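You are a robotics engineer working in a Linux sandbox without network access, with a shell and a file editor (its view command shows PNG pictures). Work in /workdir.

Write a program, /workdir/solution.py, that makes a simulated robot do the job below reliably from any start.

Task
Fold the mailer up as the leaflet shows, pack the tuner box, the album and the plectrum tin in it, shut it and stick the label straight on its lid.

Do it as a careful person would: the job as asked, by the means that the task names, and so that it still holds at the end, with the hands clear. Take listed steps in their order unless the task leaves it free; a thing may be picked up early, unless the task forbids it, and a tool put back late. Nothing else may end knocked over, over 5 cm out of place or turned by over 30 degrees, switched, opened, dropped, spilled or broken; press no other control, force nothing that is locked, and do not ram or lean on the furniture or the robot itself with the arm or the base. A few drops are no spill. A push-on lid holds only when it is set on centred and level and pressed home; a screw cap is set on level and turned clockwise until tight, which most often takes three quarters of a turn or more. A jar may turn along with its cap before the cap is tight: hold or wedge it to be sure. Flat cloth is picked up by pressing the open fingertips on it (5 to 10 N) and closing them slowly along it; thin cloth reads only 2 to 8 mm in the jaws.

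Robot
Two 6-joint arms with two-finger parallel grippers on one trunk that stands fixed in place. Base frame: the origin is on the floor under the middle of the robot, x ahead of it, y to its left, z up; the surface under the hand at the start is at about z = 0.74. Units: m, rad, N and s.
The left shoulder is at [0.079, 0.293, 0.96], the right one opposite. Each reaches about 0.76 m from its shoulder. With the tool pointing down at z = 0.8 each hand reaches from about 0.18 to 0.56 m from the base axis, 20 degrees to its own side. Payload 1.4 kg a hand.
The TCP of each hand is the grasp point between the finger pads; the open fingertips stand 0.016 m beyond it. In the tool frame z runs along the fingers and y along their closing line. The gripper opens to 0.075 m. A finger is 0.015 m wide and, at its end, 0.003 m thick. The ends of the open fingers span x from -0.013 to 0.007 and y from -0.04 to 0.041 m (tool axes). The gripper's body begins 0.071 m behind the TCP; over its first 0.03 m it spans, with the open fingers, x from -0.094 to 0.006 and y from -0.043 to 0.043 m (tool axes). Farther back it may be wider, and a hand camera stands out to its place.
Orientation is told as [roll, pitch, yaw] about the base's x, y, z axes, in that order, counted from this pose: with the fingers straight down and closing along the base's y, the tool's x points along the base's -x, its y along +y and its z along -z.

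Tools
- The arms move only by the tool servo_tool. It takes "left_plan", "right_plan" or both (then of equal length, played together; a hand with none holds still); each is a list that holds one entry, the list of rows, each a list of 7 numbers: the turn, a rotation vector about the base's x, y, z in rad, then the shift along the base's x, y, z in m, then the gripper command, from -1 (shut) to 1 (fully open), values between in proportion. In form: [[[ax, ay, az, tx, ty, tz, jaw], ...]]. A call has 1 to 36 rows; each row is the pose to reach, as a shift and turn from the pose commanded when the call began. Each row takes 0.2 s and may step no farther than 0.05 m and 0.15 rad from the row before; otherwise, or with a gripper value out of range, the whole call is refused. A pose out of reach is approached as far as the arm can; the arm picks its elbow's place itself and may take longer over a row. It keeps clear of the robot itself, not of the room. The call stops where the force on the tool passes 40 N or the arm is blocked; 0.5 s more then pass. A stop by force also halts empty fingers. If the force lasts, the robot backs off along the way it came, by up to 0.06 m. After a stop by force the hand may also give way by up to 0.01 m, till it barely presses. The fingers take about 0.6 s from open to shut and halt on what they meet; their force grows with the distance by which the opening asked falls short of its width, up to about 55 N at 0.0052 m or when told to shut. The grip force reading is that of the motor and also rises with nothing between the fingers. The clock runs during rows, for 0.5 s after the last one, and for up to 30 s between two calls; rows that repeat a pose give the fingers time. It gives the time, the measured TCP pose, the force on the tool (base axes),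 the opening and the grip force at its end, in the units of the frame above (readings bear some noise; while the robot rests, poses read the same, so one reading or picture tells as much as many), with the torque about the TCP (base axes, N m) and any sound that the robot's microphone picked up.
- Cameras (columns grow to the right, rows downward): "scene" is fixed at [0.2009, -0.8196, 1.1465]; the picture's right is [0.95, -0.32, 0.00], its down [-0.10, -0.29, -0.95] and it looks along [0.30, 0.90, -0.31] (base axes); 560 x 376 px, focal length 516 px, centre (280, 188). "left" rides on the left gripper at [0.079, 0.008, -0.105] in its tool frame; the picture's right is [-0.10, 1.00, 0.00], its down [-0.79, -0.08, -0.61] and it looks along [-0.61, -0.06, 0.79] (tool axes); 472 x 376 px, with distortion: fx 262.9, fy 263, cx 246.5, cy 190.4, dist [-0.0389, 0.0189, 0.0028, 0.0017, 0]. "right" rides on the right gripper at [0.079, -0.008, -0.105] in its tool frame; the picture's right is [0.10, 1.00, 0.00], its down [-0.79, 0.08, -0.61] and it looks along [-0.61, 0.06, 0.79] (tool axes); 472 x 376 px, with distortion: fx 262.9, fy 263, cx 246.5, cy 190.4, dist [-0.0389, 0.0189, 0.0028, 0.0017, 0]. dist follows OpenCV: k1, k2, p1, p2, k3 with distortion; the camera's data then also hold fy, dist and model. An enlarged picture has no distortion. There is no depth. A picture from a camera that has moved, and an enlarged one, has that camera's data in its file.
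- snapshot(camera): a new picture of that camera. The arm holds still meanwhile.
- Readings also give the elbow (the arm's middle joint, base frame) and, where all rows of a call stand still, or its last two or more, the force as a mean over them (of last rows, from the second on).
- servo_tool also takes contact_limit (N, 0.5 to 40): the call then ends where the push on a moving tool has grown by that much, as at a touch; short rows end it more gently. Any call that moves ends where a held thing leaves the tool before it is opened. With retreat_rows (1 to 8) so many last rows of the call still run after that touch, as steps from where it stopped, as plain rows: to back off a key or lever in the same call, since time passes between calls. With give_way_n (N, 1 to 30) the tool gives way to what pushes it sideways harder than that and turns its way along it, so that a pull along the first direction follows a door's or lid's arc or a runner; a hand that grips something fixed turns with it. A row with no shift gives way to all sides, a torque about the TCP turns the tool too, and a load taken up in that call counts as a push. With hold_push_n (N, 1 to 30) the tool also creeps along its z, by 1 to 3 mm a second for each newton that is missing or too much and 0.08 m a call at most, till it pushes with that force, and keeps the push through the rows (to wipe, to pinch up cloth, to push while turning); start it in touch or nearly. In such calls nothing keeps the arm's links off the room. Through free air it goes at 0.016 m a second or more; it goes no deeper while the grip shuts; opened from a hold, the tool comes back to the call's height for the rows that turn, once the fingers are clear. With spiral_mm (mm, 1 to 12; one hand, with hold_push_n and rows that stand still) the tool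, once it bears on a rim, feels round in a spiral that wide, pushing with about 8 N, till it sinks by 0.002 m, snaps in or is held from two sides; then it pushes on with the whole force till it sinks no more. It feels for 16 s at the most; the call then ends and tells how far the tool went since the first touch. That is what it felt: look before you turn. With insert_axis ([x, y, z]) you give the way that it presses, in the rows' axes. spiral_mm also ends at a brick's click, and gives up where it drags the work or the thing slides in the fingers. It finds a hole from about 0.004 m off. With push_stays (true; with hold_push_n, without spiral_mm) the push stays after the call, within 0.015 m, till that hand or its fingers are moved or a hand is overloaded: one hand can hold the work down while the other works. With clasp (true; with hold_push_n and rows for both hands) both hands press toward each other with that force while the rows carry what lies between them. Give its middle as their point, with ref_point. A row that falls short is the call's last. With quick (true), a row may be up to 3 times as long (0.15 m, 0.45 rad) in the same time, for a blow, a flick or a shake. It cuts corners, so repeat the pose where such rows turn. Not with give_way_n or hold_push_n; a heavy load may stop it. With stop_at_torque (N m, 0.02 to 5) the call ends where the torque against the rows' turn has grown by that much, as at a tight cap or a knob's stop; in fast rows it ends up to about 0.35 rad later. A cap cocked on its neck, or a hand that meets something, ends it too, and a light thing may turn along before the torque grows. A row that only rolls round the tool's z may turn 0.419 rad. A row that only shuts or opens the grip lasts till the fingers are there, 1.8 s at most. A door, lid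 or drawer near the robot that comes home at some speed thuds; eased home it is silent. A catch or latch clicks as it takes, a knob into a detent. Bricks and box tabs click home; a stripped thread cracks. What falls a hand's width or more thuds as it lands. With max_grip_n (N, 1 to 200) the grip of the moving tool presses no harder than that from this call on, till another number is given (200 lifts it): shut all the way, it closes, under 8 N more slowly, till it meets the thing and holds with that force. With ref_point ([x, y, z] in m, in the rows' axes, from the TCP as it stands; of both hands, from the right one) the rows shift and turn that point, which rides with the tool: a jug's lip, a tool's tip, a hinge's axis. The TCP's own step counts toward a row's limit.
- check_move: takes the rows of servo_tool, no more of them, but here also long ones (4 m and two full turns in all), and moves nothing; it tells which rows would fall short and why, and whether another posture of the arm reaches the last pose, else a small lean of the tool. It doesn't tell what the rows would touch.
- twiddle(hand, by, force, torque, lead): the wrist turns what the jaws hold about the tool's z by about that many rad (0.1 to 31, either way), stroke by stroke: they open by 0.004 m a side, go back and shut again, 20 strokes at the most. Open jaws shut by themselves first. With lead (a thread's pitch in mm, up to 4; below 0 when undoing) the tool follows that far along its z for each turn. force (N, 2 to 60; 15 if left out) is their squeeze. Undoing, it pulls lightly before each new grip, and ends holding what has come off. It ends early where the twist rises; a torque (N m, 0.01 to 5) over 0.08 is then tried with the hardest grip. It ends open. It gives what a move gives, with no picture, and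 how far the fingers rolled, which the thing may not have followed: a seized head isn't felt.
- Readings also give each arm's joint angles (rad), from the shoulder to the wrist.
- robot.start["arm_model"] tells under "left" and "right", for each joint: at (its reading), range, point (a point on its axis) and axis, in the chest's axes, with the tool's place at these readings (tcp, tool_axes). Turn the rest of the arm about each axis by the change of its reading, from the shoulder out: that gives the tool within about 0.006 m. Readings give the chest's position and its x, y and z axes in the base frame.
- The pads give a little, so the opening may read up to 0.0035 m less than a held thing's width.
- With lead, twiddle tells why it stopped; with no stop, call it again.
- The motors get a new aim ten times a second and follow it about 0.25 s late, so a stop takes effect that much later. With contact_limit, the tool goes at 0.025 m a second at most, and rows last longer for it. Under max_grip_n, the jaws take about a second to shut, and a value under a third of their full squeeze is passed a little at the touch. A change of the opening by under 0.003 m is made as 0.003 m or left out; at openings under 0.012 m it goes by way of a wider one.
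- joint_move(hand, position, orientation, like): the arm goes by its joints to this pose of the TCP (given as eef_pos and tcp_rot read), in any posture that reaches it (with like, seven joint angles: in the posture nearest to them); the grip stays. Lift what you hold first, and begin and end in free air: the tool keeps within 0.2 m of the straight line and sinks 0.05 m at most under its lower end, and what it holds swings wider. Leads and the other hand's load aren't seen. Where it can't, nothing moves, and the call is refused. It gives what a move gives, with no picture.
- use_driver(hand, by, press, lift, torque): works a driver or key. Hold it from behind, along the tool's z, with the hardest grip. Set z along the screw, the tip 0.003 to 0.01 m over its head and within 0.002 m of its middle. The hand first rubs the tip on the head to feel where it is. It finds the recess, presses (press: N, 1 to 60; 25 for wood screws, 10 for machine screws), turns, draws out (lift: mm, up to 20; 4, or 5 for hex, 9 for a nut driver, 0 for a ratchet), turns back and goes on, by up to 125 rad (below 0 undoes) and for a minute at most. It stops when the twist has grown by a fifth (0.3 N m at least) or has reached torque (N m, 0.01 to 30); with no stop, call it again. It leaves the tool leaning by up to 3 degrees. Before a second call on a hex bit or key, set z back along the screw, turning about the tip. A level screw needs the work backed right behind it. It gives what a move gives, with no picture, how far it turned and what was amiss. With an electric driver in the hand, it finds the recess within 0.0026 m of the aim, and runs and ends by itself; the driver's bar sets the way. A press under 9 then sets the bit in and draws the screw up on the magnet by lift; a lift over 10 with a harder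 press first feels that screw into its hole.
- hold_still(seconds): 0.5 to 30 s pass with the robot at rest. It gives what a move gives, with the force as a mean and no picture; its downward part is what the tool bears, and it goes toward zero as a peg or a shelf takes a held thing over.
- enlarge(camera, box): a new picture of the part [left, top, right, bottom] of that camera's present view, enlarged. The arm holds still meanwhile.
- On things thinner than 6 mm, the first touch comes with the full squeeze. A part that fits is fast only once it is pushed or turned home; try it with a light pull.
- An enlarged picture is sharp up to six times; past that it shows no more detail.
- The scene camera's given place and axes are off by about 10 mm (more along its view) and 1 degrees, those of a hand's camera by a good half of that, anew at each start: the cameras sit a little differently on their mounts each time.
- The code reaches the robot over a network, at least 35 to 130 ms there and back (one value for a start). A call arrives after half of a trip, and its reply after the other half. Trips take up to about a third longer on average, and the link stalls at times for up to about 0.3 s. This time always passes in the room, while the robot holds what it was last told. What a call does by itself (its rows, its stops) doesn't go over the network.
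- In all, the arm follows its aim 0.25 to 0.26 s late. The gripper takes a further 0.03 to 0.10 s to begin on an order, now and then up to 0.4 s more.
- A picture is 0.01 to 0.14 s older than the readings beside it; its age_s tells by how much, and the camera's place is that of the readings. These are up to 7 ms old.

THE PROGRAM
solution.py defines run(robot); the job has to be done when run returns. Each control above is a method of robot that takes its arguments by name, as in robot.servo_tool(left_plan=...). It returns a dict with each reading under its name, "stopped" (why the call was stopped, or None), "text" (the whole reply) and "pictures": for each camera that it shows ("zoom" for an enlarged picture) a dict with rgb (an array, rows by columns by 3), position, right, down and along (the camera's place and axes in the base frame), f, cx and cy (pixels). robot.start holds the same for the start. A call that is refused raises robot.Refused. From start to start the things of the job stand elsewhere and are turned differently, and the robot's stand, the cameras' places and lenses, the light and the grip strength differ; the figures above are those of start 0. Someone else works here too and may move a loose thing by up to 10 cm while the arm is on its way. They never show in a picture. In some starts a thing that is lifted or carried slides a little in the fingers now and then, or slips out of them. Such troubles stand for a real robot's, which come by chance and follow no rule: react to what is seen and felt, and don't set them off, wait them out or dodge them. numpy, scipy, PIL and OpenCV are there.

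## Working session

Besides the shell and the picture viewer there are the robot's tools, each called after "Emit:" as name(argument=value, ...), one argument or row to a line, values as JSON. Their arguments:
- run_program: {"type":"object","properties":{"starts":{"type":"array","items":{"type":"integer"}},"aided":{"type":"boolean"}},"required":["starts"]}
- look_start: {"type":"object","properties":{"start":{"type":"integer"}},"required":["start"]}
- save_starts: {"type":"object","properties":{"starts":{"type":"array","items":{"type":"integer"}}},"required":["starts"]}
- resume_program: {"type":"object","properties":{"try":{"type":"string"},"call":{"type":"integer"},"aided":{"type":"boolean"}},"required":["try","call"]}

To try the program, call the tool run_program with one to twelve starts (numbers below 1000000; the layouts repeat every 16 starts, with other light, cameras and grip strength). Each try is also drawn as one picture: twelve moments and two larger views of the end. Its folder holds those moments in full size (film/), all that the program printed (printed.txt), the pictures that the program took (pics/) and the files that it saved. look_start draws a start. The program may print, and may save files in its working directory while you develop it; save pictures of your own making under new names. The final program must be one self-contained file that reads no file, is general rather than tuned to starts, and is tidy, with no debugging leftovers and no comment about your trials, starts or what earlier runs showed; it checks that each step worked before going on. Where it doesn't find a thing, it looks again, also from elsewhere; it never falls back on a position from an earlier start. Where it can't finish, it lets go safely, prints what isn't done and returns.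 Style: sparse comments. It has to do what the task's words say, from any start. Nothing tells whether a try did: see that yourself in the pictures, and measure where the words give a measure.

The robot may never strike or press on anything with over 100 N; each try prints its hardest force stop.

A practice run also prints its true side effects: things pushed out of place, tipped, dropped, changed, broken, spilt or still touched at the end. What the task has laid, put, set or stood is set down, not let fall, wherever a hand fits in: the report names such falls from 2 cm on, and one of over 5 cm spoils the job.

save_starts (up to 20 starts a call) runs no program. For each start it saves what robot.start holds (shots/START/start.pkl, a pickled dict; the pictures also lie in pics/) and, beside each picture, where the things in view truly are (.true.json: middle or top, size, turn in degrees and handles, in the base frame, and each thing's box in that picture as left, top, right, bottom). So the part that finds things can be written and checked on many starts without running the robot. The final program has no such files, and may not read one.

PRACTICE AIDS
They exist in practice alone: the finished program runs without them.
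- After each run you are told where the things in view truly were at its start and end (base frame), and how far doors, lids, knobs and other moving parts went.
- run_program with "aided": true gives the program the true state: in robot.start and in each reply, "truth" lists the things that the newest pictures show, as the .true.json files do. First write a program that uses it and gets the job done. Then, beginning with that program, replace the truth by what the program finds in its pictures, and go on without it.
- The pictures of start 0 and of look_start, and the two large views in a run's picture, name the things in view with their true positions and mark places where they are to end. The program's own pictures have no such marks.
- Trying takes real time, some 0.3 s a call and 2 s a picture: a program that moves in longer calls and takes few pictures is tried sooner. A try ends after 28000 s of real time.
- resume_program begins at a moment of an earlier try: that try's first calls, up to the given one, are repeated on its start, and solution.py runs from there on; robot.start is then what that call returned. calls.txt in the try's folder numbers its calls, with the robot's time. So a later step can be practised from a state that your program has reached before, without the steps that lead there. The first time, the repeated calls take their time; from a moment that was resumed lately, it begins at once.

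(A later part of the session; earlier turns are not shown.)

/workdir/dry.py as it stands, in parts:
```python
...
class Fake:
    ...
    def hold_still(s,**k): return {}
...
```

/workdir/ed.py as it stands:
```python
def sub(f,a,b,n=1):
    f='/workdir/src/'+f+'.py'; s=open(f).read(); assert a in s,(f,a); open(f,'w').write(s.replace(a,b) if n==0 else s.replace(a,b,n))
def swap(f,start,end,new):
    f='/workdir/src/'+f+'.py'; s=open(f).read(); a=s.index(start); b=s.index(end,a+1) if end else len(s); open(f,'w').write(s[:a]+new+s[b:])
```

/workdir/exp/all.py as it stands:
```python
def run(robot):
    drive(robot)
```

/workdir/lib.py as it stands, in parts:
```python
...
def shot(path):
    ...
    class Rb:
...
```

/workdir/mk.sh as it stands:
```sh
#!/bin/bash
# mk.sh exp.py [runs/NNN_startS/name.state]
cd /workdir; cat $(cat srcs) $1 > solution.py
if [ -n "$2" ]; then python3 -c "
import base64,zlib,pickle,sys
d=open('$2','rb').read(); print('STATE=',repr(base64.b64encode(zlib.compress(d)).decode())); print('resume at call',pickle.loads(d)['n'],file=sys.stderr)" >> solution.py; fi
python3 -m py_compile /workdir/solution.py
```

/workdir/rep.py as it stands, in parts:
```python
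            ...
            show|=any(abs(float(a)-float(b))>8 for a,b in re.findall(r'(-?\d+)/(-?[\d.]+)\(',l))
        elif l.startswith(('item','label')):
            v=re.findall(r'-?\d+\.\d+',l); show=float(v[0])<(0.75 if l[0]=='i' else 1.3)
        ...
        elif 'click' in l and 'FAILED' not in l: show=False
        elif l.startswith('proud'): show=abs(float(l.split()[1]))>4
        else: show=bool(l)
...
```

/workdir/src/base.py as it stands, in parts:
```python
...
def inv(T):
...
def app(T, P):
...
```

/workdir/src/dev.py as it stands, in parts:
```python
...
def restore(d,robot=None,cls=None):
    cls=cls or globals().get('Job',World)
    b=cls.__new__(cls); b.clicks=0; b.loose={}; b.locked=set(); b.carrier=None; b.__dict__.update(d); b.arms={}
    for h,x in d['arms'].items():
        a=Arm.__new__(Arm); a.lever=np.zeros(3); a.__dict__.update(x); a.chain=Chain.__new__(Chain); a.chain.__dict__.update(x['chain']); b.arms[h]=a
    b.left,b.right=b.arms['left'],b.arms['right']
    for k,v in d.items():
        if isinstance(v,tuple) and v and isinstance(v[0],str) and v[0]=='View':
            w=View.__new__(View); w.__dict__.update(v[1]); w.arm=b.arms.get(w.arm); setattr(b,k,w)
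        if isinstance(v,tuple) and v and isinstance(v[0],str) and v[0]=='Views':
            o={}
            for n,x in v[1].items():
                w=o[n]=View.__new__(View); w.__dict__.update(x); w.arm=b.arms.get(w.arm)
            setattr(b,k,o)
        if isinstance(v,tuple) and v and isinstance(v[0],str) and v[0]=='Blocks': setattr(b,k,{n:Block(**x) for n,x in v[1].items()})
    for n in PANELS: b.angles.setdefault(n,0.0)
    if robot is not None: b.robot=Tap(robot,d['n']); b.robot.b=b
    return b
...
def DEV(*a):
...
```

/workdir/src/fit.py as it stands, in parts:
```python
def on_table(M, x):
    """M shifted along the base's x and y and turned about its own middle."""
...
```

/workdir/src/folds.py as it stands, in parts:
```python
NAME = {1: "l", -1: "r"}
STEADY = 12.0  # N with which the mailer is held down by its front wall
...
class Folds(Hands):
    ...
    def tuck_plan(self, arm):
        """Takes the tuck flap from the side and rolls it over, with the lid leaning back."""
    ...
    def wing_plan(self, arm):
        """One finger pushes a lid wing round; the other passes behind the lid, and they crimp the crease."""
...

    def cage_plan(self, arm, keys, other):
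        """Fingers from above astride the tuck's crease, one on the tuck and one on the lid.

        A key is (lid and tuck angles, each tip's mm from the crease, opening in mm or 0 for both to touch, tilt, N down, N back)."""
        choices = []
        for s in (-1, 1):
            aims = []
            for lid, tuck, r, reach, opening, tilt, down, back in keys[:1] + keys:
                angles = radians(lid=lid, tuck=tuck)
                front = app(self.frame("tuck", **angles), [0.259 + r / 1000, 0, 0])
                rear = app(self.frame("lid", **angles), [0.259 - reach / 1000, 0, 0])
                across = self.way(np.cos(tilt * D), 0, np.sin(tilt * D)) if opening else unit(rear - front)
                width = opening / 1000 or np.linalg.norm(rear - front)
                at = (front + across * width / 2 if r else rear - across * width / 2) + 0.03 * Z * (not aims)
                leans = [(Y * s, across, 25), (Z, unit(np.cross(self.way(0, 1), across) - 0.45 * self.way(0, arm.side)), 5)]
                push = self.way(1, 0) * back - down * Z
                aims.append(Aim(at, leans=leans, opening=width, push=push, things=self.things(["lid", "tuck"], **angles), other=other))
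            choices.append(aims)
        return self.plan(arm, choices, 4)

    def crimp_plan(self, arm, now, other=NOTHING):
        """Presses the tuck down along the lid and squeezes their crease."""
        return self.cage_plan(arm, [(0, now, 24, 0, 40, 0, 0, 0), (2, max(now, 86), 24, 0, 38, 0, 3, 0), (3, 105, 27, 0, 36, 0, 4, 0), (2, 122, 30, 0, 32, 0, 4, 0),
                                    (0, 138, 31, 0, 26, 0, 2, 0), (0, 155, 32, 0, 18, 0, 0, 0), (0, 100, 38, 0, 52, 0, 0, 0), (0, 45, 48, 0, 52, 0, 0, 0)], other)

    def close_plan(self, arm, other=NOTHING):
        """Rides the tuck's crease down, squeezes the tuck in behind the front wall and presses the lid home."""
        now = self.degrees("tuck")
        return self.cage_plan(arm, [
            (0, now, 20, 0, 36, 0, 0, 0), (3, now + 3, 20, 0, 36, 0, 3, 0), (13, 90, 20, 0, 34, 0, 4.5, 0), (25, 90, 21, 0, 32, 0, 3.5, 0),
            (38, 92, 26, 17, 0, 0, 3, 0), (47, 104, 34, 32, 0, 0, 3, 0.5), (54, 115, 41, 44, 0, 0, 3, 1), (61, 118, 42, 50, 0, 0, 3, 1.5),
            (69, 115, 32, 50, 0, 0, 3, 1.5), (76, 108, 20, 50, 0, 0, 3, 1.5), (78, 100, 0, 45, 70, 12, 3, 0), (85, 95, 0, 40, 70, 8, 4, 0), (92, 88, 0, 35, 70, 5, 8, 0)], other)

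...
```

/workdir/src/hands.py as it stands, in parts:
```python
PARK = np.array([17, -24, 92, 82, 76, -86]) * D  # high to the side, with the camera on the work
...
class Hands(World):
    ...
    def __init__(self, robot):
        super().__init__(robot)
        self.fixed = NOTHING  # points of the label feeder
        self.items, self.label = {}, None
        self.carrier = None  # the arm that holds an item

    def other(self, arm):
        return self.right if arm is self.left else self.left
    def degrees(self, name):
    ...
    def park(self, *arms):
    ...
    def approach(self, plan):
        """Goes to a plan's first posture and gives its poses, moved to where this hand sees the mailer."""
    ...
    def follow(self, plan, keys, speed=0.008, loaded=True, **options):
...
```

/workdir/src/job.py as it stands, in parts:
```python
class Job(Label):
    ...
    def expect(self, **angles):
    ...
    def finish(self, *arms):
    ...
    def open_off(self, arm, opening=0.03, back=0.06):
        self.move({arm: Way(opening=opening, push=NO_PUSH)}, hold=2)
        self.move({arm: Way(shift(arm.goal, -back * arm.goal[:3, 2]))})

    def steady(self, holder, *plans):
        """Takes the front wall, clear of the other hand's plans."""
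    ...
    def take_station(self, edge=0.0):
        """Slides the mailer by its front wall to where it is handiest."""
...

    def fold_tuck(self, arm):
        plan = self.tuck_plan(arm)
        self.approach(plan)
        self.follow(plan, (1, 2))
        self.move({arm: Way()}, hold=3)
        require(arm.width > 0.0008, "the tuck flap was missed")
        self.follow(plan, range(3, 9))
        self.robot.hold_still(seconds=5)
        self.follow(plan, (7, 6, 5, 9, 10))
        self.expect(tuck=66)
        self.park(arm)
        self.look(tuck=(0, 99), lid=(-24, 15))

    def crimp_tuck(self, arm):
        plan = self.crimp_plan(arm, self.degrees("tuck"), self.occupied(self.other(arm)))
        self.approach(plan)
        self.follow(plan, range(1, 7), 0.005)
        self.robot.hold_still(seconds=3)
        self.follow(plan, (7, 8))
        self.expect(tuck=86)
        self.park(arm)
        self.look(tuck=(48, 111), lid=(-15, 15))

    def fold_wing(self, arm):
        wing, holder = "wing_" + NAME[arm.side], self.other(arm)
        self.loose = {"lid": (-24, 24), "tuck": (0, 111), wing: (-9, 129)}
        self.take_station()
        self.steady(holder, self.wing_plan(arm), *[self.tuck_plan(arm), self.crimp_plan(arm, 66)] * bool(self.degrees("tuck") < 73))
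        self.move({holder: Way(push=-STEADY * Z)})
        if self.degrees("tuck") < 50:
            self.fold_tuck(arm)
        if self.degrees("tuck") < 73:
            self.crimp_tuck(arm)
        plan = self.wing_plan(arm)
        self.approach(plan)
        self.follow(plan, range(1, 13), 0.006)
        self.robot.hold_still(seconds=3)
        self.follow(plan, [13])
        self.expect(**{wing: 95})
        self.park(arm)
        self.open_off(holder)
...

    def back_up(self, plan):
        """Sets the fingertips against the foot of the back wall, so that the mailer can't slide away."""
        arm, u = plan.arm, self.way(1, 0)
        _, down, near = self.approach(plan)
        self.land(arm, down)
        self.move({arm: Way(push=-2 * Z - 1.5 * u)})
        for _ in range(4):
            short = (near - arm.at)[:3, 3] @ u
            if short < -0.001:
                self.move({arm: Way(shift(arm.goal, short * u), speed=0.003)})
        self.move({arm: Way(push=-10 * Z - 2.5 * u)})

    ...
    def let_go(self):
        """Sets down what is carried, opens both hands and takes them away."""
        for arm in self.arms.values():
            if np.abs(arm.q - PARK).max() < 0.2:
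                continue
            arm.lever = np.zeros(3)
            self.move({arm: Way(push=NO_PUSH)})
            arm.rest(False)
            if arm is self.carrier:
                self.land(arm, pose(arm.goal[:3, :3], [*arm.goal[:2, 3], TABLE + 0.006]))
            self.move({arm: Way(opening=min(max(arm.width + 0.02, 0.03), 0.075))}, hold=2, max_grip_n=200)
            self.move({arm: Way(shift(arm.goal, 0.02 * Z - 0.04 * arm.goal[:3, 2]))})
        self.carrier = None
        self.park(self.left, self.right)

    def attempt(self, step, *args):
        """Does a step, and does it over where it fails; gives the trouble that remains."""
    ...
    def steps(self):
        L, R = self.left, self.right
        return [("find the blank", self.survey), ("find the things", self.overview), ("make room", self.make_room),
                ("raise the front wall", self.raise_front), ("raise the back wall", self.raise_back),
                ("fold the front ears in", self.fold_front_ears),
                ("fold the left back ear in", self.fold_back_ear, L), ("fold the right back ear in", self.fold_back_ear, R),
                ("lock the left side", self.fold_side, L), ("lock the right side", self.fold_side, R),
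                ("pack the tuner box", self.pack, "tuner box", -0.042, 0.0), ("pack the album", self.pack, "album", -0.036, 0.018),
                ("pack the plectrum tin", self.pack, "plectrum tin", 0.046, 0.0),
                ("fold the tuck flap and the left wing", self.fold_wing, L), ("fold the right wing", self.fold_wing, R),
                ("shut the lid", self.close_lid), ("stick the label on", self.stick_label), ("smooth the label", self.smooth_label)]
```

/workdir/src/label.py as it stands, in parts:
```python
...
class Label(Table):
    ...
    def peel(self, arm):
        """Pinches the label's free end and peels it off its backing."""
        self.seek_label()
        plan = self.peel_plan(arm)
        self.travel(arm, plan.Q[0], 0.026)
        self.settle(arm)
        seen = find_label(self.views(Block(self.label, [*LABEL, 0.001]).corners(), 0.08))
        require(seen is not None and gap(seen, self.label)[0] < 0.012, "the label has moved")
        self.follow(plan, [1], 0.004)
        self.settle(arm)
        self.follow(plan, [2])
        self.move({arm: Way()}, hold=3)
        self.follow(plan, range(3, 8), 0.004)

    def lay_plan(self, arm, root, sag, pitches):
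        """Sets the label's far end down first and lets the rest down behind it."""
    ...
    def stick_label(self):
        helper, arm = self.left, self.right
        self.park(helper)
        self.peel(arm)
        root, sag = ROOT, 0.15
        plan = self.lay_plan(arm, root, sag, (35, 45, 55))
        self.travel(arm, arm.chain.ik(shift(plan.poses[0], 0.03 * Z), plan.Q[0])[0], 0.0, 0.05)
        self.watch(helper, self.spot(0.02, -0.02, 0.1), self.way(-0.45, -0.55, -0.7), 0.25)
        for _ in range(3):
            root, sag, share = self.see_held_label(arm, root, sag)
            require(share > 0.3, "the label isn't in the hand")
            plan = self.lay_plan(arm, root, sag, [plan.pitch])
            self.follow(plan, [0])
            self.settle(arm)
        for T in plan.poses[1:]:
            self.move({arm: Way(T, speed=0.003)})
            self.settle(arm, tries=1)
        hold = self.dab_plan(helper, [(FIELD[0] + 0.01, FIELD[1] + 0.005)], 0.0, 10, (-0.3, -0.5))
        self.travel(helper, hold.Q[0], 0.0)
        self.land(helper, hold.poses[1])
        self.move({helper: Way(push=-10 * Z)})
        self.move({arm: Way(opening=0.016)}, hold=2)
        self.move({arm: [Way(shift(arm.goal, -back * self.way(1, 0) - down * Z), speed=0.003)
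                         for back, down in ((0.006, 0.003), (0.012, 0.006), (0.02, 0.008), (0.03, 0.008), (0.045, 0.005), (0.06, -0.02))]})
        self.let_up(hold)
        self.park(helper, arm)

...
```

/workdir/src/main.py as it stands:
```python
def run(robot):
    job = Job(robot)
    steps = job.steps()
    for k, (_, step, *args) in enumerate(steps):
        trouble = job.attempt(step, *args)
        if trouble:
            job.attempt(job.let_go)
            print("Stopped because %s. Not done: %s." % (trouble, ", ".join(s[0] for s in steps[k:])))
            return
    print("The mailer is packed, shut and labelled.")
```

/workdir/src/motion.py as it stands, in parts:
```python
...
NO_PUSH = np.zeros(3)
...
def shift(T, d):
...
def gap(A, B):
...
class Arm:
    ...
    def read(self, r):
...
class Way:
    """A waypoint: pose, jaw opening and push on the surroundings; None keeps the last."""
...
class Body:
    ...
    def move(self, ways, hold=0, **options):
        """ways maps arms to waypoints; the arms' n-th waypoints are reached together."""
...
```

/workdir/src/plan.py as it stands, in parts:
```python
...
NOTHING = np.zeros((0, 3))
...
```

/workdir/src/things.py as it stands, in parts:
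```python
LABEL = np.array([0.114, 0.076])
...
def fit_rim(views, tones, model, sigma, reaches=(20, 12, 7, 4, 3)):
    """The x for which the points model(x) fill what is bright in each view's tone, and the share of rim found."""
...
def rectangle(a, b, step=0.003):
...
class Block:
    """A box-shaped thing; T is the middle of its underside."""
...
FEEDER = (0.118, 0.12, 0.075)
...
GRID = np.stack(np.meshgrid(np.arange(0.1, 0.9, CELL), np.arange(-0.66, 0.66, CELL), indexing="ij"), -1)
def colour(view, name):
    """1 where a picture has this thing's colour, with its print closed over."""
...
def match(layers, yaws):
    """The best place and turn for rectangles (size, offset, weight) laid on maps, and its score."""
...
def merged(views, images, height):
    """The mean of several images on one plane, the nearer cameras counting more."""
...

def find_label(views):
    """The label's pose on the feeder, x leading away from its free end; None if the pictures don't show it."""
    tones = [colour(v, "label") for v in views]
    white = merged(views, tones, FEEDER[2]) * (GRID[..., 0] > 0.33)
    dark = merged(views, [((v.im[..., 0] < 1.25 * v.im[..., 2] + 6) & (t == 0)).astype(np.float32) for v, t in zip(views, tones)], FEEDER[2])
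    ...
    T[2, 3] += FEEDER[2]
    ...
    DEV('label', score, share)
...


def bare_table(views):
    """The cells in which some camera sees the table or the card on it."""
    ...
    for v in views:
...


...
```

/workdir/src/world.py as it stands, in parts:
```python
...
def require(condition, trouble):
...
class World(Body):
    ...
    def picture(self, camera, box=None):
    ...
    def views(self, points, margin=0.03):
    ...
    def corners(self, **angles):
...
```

View /tmp/m.png

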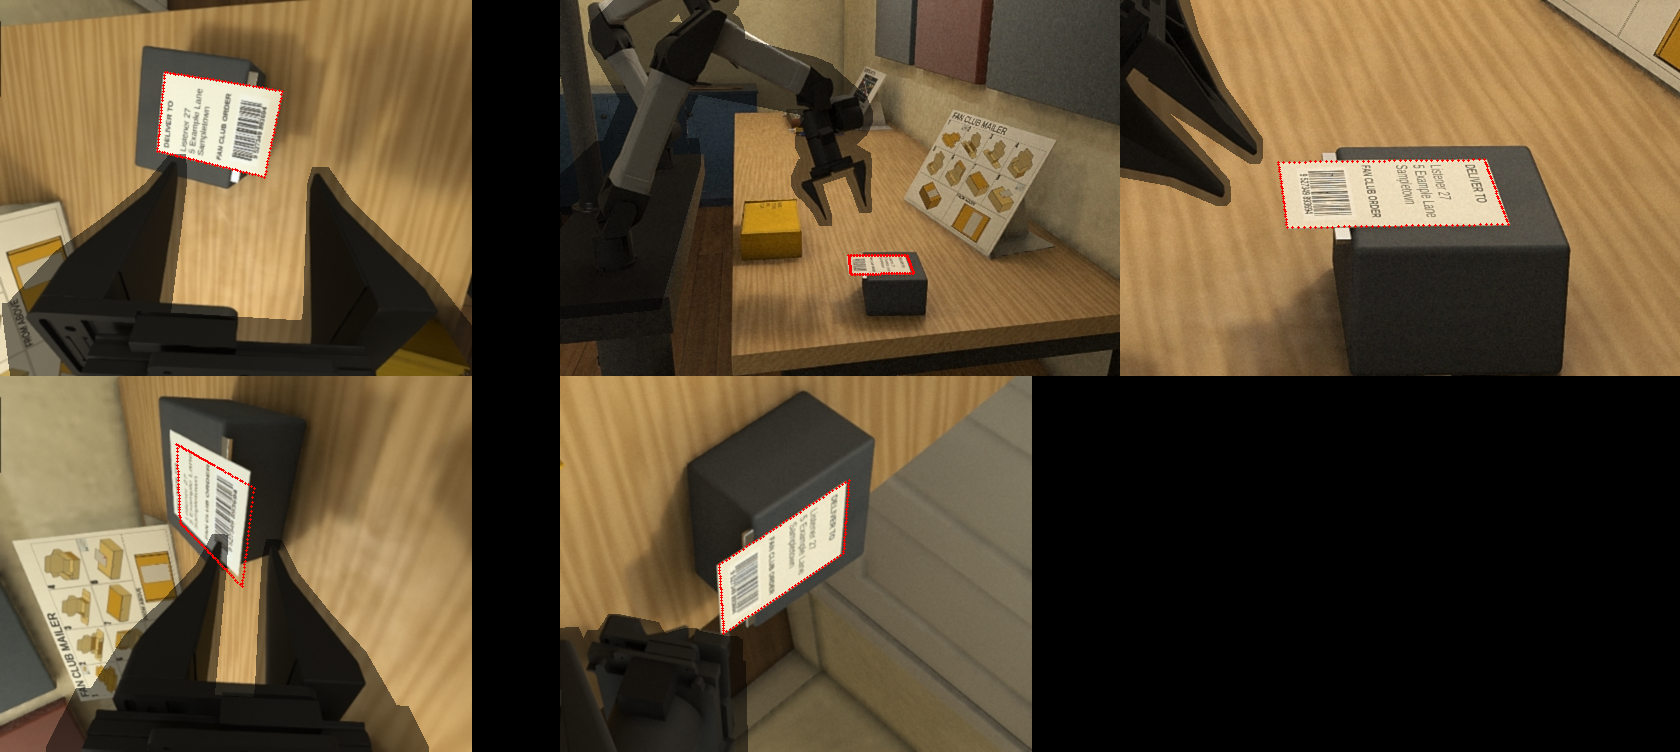

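```bash
cd /workdir && python3 - <<'E'
exec(open('ed.py').read())
swap('things','def find_label(','def bare_table(','''def fit_label(views, T):
    """The label's pose near T, and the share of its rim that shows."""
    rim = np.c_[rectangle(*LABEL), np.zeros(len(rectangle(*LABEL)))]
    x, share = fit_rim(views, [v.im[..., 2] for v in views], lambda x: app(shift(on_table(T, x), x[3] * Z), rim), (0.01, 0.01, 0.2, 0.002))
    DEV('labelfit', share, (x*1000).round(1))
    return shift(on_table(T, x), x[3] * Z), share


def find_label(views):
    """The label's pose on the feeder, x leading away from its free end; None if the pictures don't show it."""
    tones = [colour(v, "label") for v in views]
    white = merged(views, tones, FEEDER[2]) * (GRID[..., 0] > 0.33)
    dark = merged(views, [((v.im[..., 0] < 1.25 * v.im[..., 2] + 6) & (t == 0)).astype(np.float32) for v, t in zip(views, tones)], FEEDER[2])
    score, T = match([(white, LABEL, 0, 1), (dark, FEEDER[:2], 0.026, 2), (dark, LABEL, 0, -1)], range(-60, 61, 6))
    DEV('label', score)
    return fit_label(views, shift(T, FEEDER[2] * Z))[0] if score > 1.1 else None


''')
sub('label','''        seen = find_label(self.views(Block(self.label, [*LABEL, 0.001]).corners(), 0.08))
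        require(seen is not None and gap(seen, self.label)[0] < 0.012, "the label has moved")
        self.follow(plan, [1], 0.004)
''','''        seen, share = fit_label([self.picture(arm.name)], self.label)
        require(share > 0.45 and gap(seen, self.label)[0] < 0.02, "the label has moved")
        plan.poses = [seen @ inv(self.label) @ T for T in plan.poses]
        self.follow(plan, (0, 1), 0.004)
''')
sub('label','''        self.follow(plan, range(3, 8), 0.004)
''','''        self.follow(plan, range(3, 8), 0.004)
        self.peeled = True
''')
sub('label','''        self.park(helper)
        self.peel(arm)
''','''        self.park(helper)
        if not self.peeled:
            self.peel(arm)
''')
sub('label','''            require(share > 0.3, "the label isn't in the hand")
''','''            self.peeled = share > 0.3
            require(self.peeled, "the label isn't in the hand")
''')
sub('label','''        self.move({arm: Way(opening=0.016)}, hold=2)
''','''        self.move({arm: Way(opening=0.016)}, hold=2)
        self.peeled = False
''')
sub('hands','''        self.carrier = None  # the arm that holds an item
''','''        self.carrier = None  # the arm that holds an item
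        self.peeled = False  # whether the right hand holds the label
''')
sub('job','''            if np.abs(arm.q - PARK).max() < 0.2:
                continue
''','''            if np.abs(arm.q - PARK).max() < 0.2 or self.peeled and arm is self.right:
                continue
''')
sub('job','''        self.carrier = None
        self.park(self.left, self.right)
''','''        self.carrier = None
        self.park(self.left, *[self.right] * (not self.peeled))
''')
sub('main','''            job.attempt(job.let_go)''','''            job.peeled = False
            job.attempt(job.let_go)''')
sub('job','''        self.move({arm: Way(opening=opening, push=NO_PUSH)}, hold=2)
''','''        self.move({arm: [Way(push=NO_PUSH), Way(), Way()] * bool(arm.push.any()) + [Way(opening=opening)]}, hold=2)
''')
swap('job','    def fold_tuck(','    def back_up(','''    def fold_tuck(self, arm):
        holder = self.other(arm)
        self.loose = dict(lid=(-24, 15), tuck=(0, 111))
        if self.degrees("tuck") > 50:
            return
        self.take_station()
        self.steady(holder, self.tuck_plan(arm))
        self.move({holder: Way(push=-STEADY * Z)})
        plan = self.tuck_plan(arm)
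        self.approach(plan)
        self.follow(plan, (1, 2))
        self.move({arm: Way()}, hold=3)
        require(arm.width > 0.0008, "the tuck flap was missed")
        self.follow(plan, range(3, 9))
        self.robot.hold_still(seconds=5)
        self.follow(plan, (7, 6, 5, 9, 10))
        self.expect(tuck=66)
        self.park(arm)
        self.open_off(holder)
        self.finish(holder)
        require(self.degrees("tuck") > 50, "the tuck flap doesn't stay folded")

    def crimp_tuck(self, arm):
        self.loose = dict(lid=(-15, 24), tuck=(48, 111))
        plan = self.crimp_plan(arm)
        self.approach(plan)
        self.follow(plan, range(1, 7), 0.005)
        self.robot.hold_still(seconds=3)
        self.follow(plan, (7, 8))
        self.expect(tuck=83)
        self.finish(arm)
        require(self.degrees("tuck") > 72, "the tuck flap doesn't stay folded")

    def fold_wing(self, arm):
        wing, holder = "wing_" + NAME[arm.side], self.other(arm)
        self.loose = {"lid": (-24, 24), wing: (-9, 129)}
        self.take_station()
        self.steady(holder, self.wing_plan(arm))
        self.move({holder: Way(push=-STEADY * Z)})
        plan = self.wing_plan(arm)
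        self.approach(plan)
        self.follow(plan, range(1, 13), 0.006)
        self.robot.hold_still(seconds=3)
        self.follow(plan, [13])
        self.expect(**{wing: 95})
        self.park(arm)
        self.open_off(holder)
        self.finish(holder)
        require(self.degrees(wing) > 78, "a wing of the lid doesn't stay folded")

''')
sub('job','''("fold the tuck flap and the left wing", self.fold_wing, L), ("fold the right wing", self.fold_wing, R),''','''("fold the tuck flap", self.fold_tuck, L), ("crease the tuck flap", self.crimp_tuck, L),
                ("fold the left wing", self.fold_wing, L), ("fold the right wing", self.fold_wing, R),''')
sub('folds','''    def crimp_plan(self, arm, now, other=NOTHING):
        """Presses the tuck down along the lid and squeezes their crease."""
''','''    def crimp_plan(self, arm):
        """Presses the tuck down along the lid and squeezes their crease."""
        now = self.degrees("tuck")
''')
sub('folds','(0, 45, 48, 0, 52, 0, 0, 0)], other)','(0, 45, 48, 0, 52, 0, 0, 0)])')
sub('folds','def cage_plan(self, arm, keys, other):','def cage_plan(self, arm, keys, other=NOTHING):')
sub('folds','(78, 100, 0, 45, 70, 12, 3, 0), (85, 95, 0, 40, 70, 8, 4, 0), (92, 88, 0, 35, 70, 5, 8, 0)','(78, 100, 0, 50, 70, 12, 3, 0.5), (85, 95, 0, 50, 70, 8, 4, 0.5), (92, 88, 0, 50, 70, 5, 8, 0)')
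sub('folds','(54, 115, 41, 44, 0, 0, 3, 1), (61, 118, 42, 50, 0, 0, 3, 1.5),','(54, 114, 41, 44, 0, 0, 3, 1), (61, 116, 42, 50, 0, 0, 3, 1.5),')
sub('folds','(69, 115, 32, 50, 0, 0, 3, 1.5), (76, 108,','(69, 112, 32, 50, 0, 0, 3, 1.5), (76, 105,')
sub('dev','b.carrier=None; b.__dict__','b.carrier=None; b.peeled=False; b.__dict__')
E
sed -i "s/elif l.startswith(('item','label')):/elif l.startswith('labelfit'): show=False\n        elif l.startswith(('item','label')):/; s/show=abs(float(l.split()\[1\]))>4/show=not -9<float(l.split()[1])<3/" rep.py
cat > /tmp/h.py <<'E'
exec(open('/workdir/lib.py').read())
import glob
np.set_printoptions(precision=3)
for r in ('082_start11','078_start12','078_start5','077_start0','077_start2'):
    fs=sorted(glob.glob('/workdir/runs/%s/shot*.pkl'%r))[-32:]
    for f in fs:
        d=pickle.load(open(f,'rb'))
        if d['kw']['camera']=='right' and abs(d['state']['arms']['right']['opening']-0.026)<1e-4:
            b,v=shot(f); print(r,f[-8:]); fit_label([v],b.label); break
E
python3 /tmp/h.py; ./mk.sh exp/all.py
```

```text
082_start11 0725.pkl
     labelfit 0.91 [-5.4  0.3 -1.3  0.3]
078_start12 0678.pkl
     labelfit 0.9 [-7.6 -2.4 -0.9  5.4]
078_start5 0681.pkl
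     labelfit 0.9 [-4.7  0.2  6.3  1.9]
077_start0 0669.pkl
     labelfit 0.91 [ -3.4  -0.4 -10.4   2.2]
077_start2 0672.pkl
     labelfit 0.91 [ -3.4   0.7 -12.   -2.7]
```

```bash
cd /workdir && for r in 078_start12 078_start5 077_start0 077_start2; do grep "held label" runs/$r/log.txt | tail -1; done
```

```text
    held label [-1.9 -1.4  2.5] [ 0.4 -0.1 -0.5] 0.23 0.56
    held label [ 0.9  3.1 -1.4] [ 0.1  1.  -4.7] 0.21 0.85
    held label [ 1.8  2.8 -0.8] [-2.6  2.2  0.4] 0.19 0.83
    held label [-1.   5.5 -1.4] [-0.5  1.5 -0.3] 0.19 0.85
```

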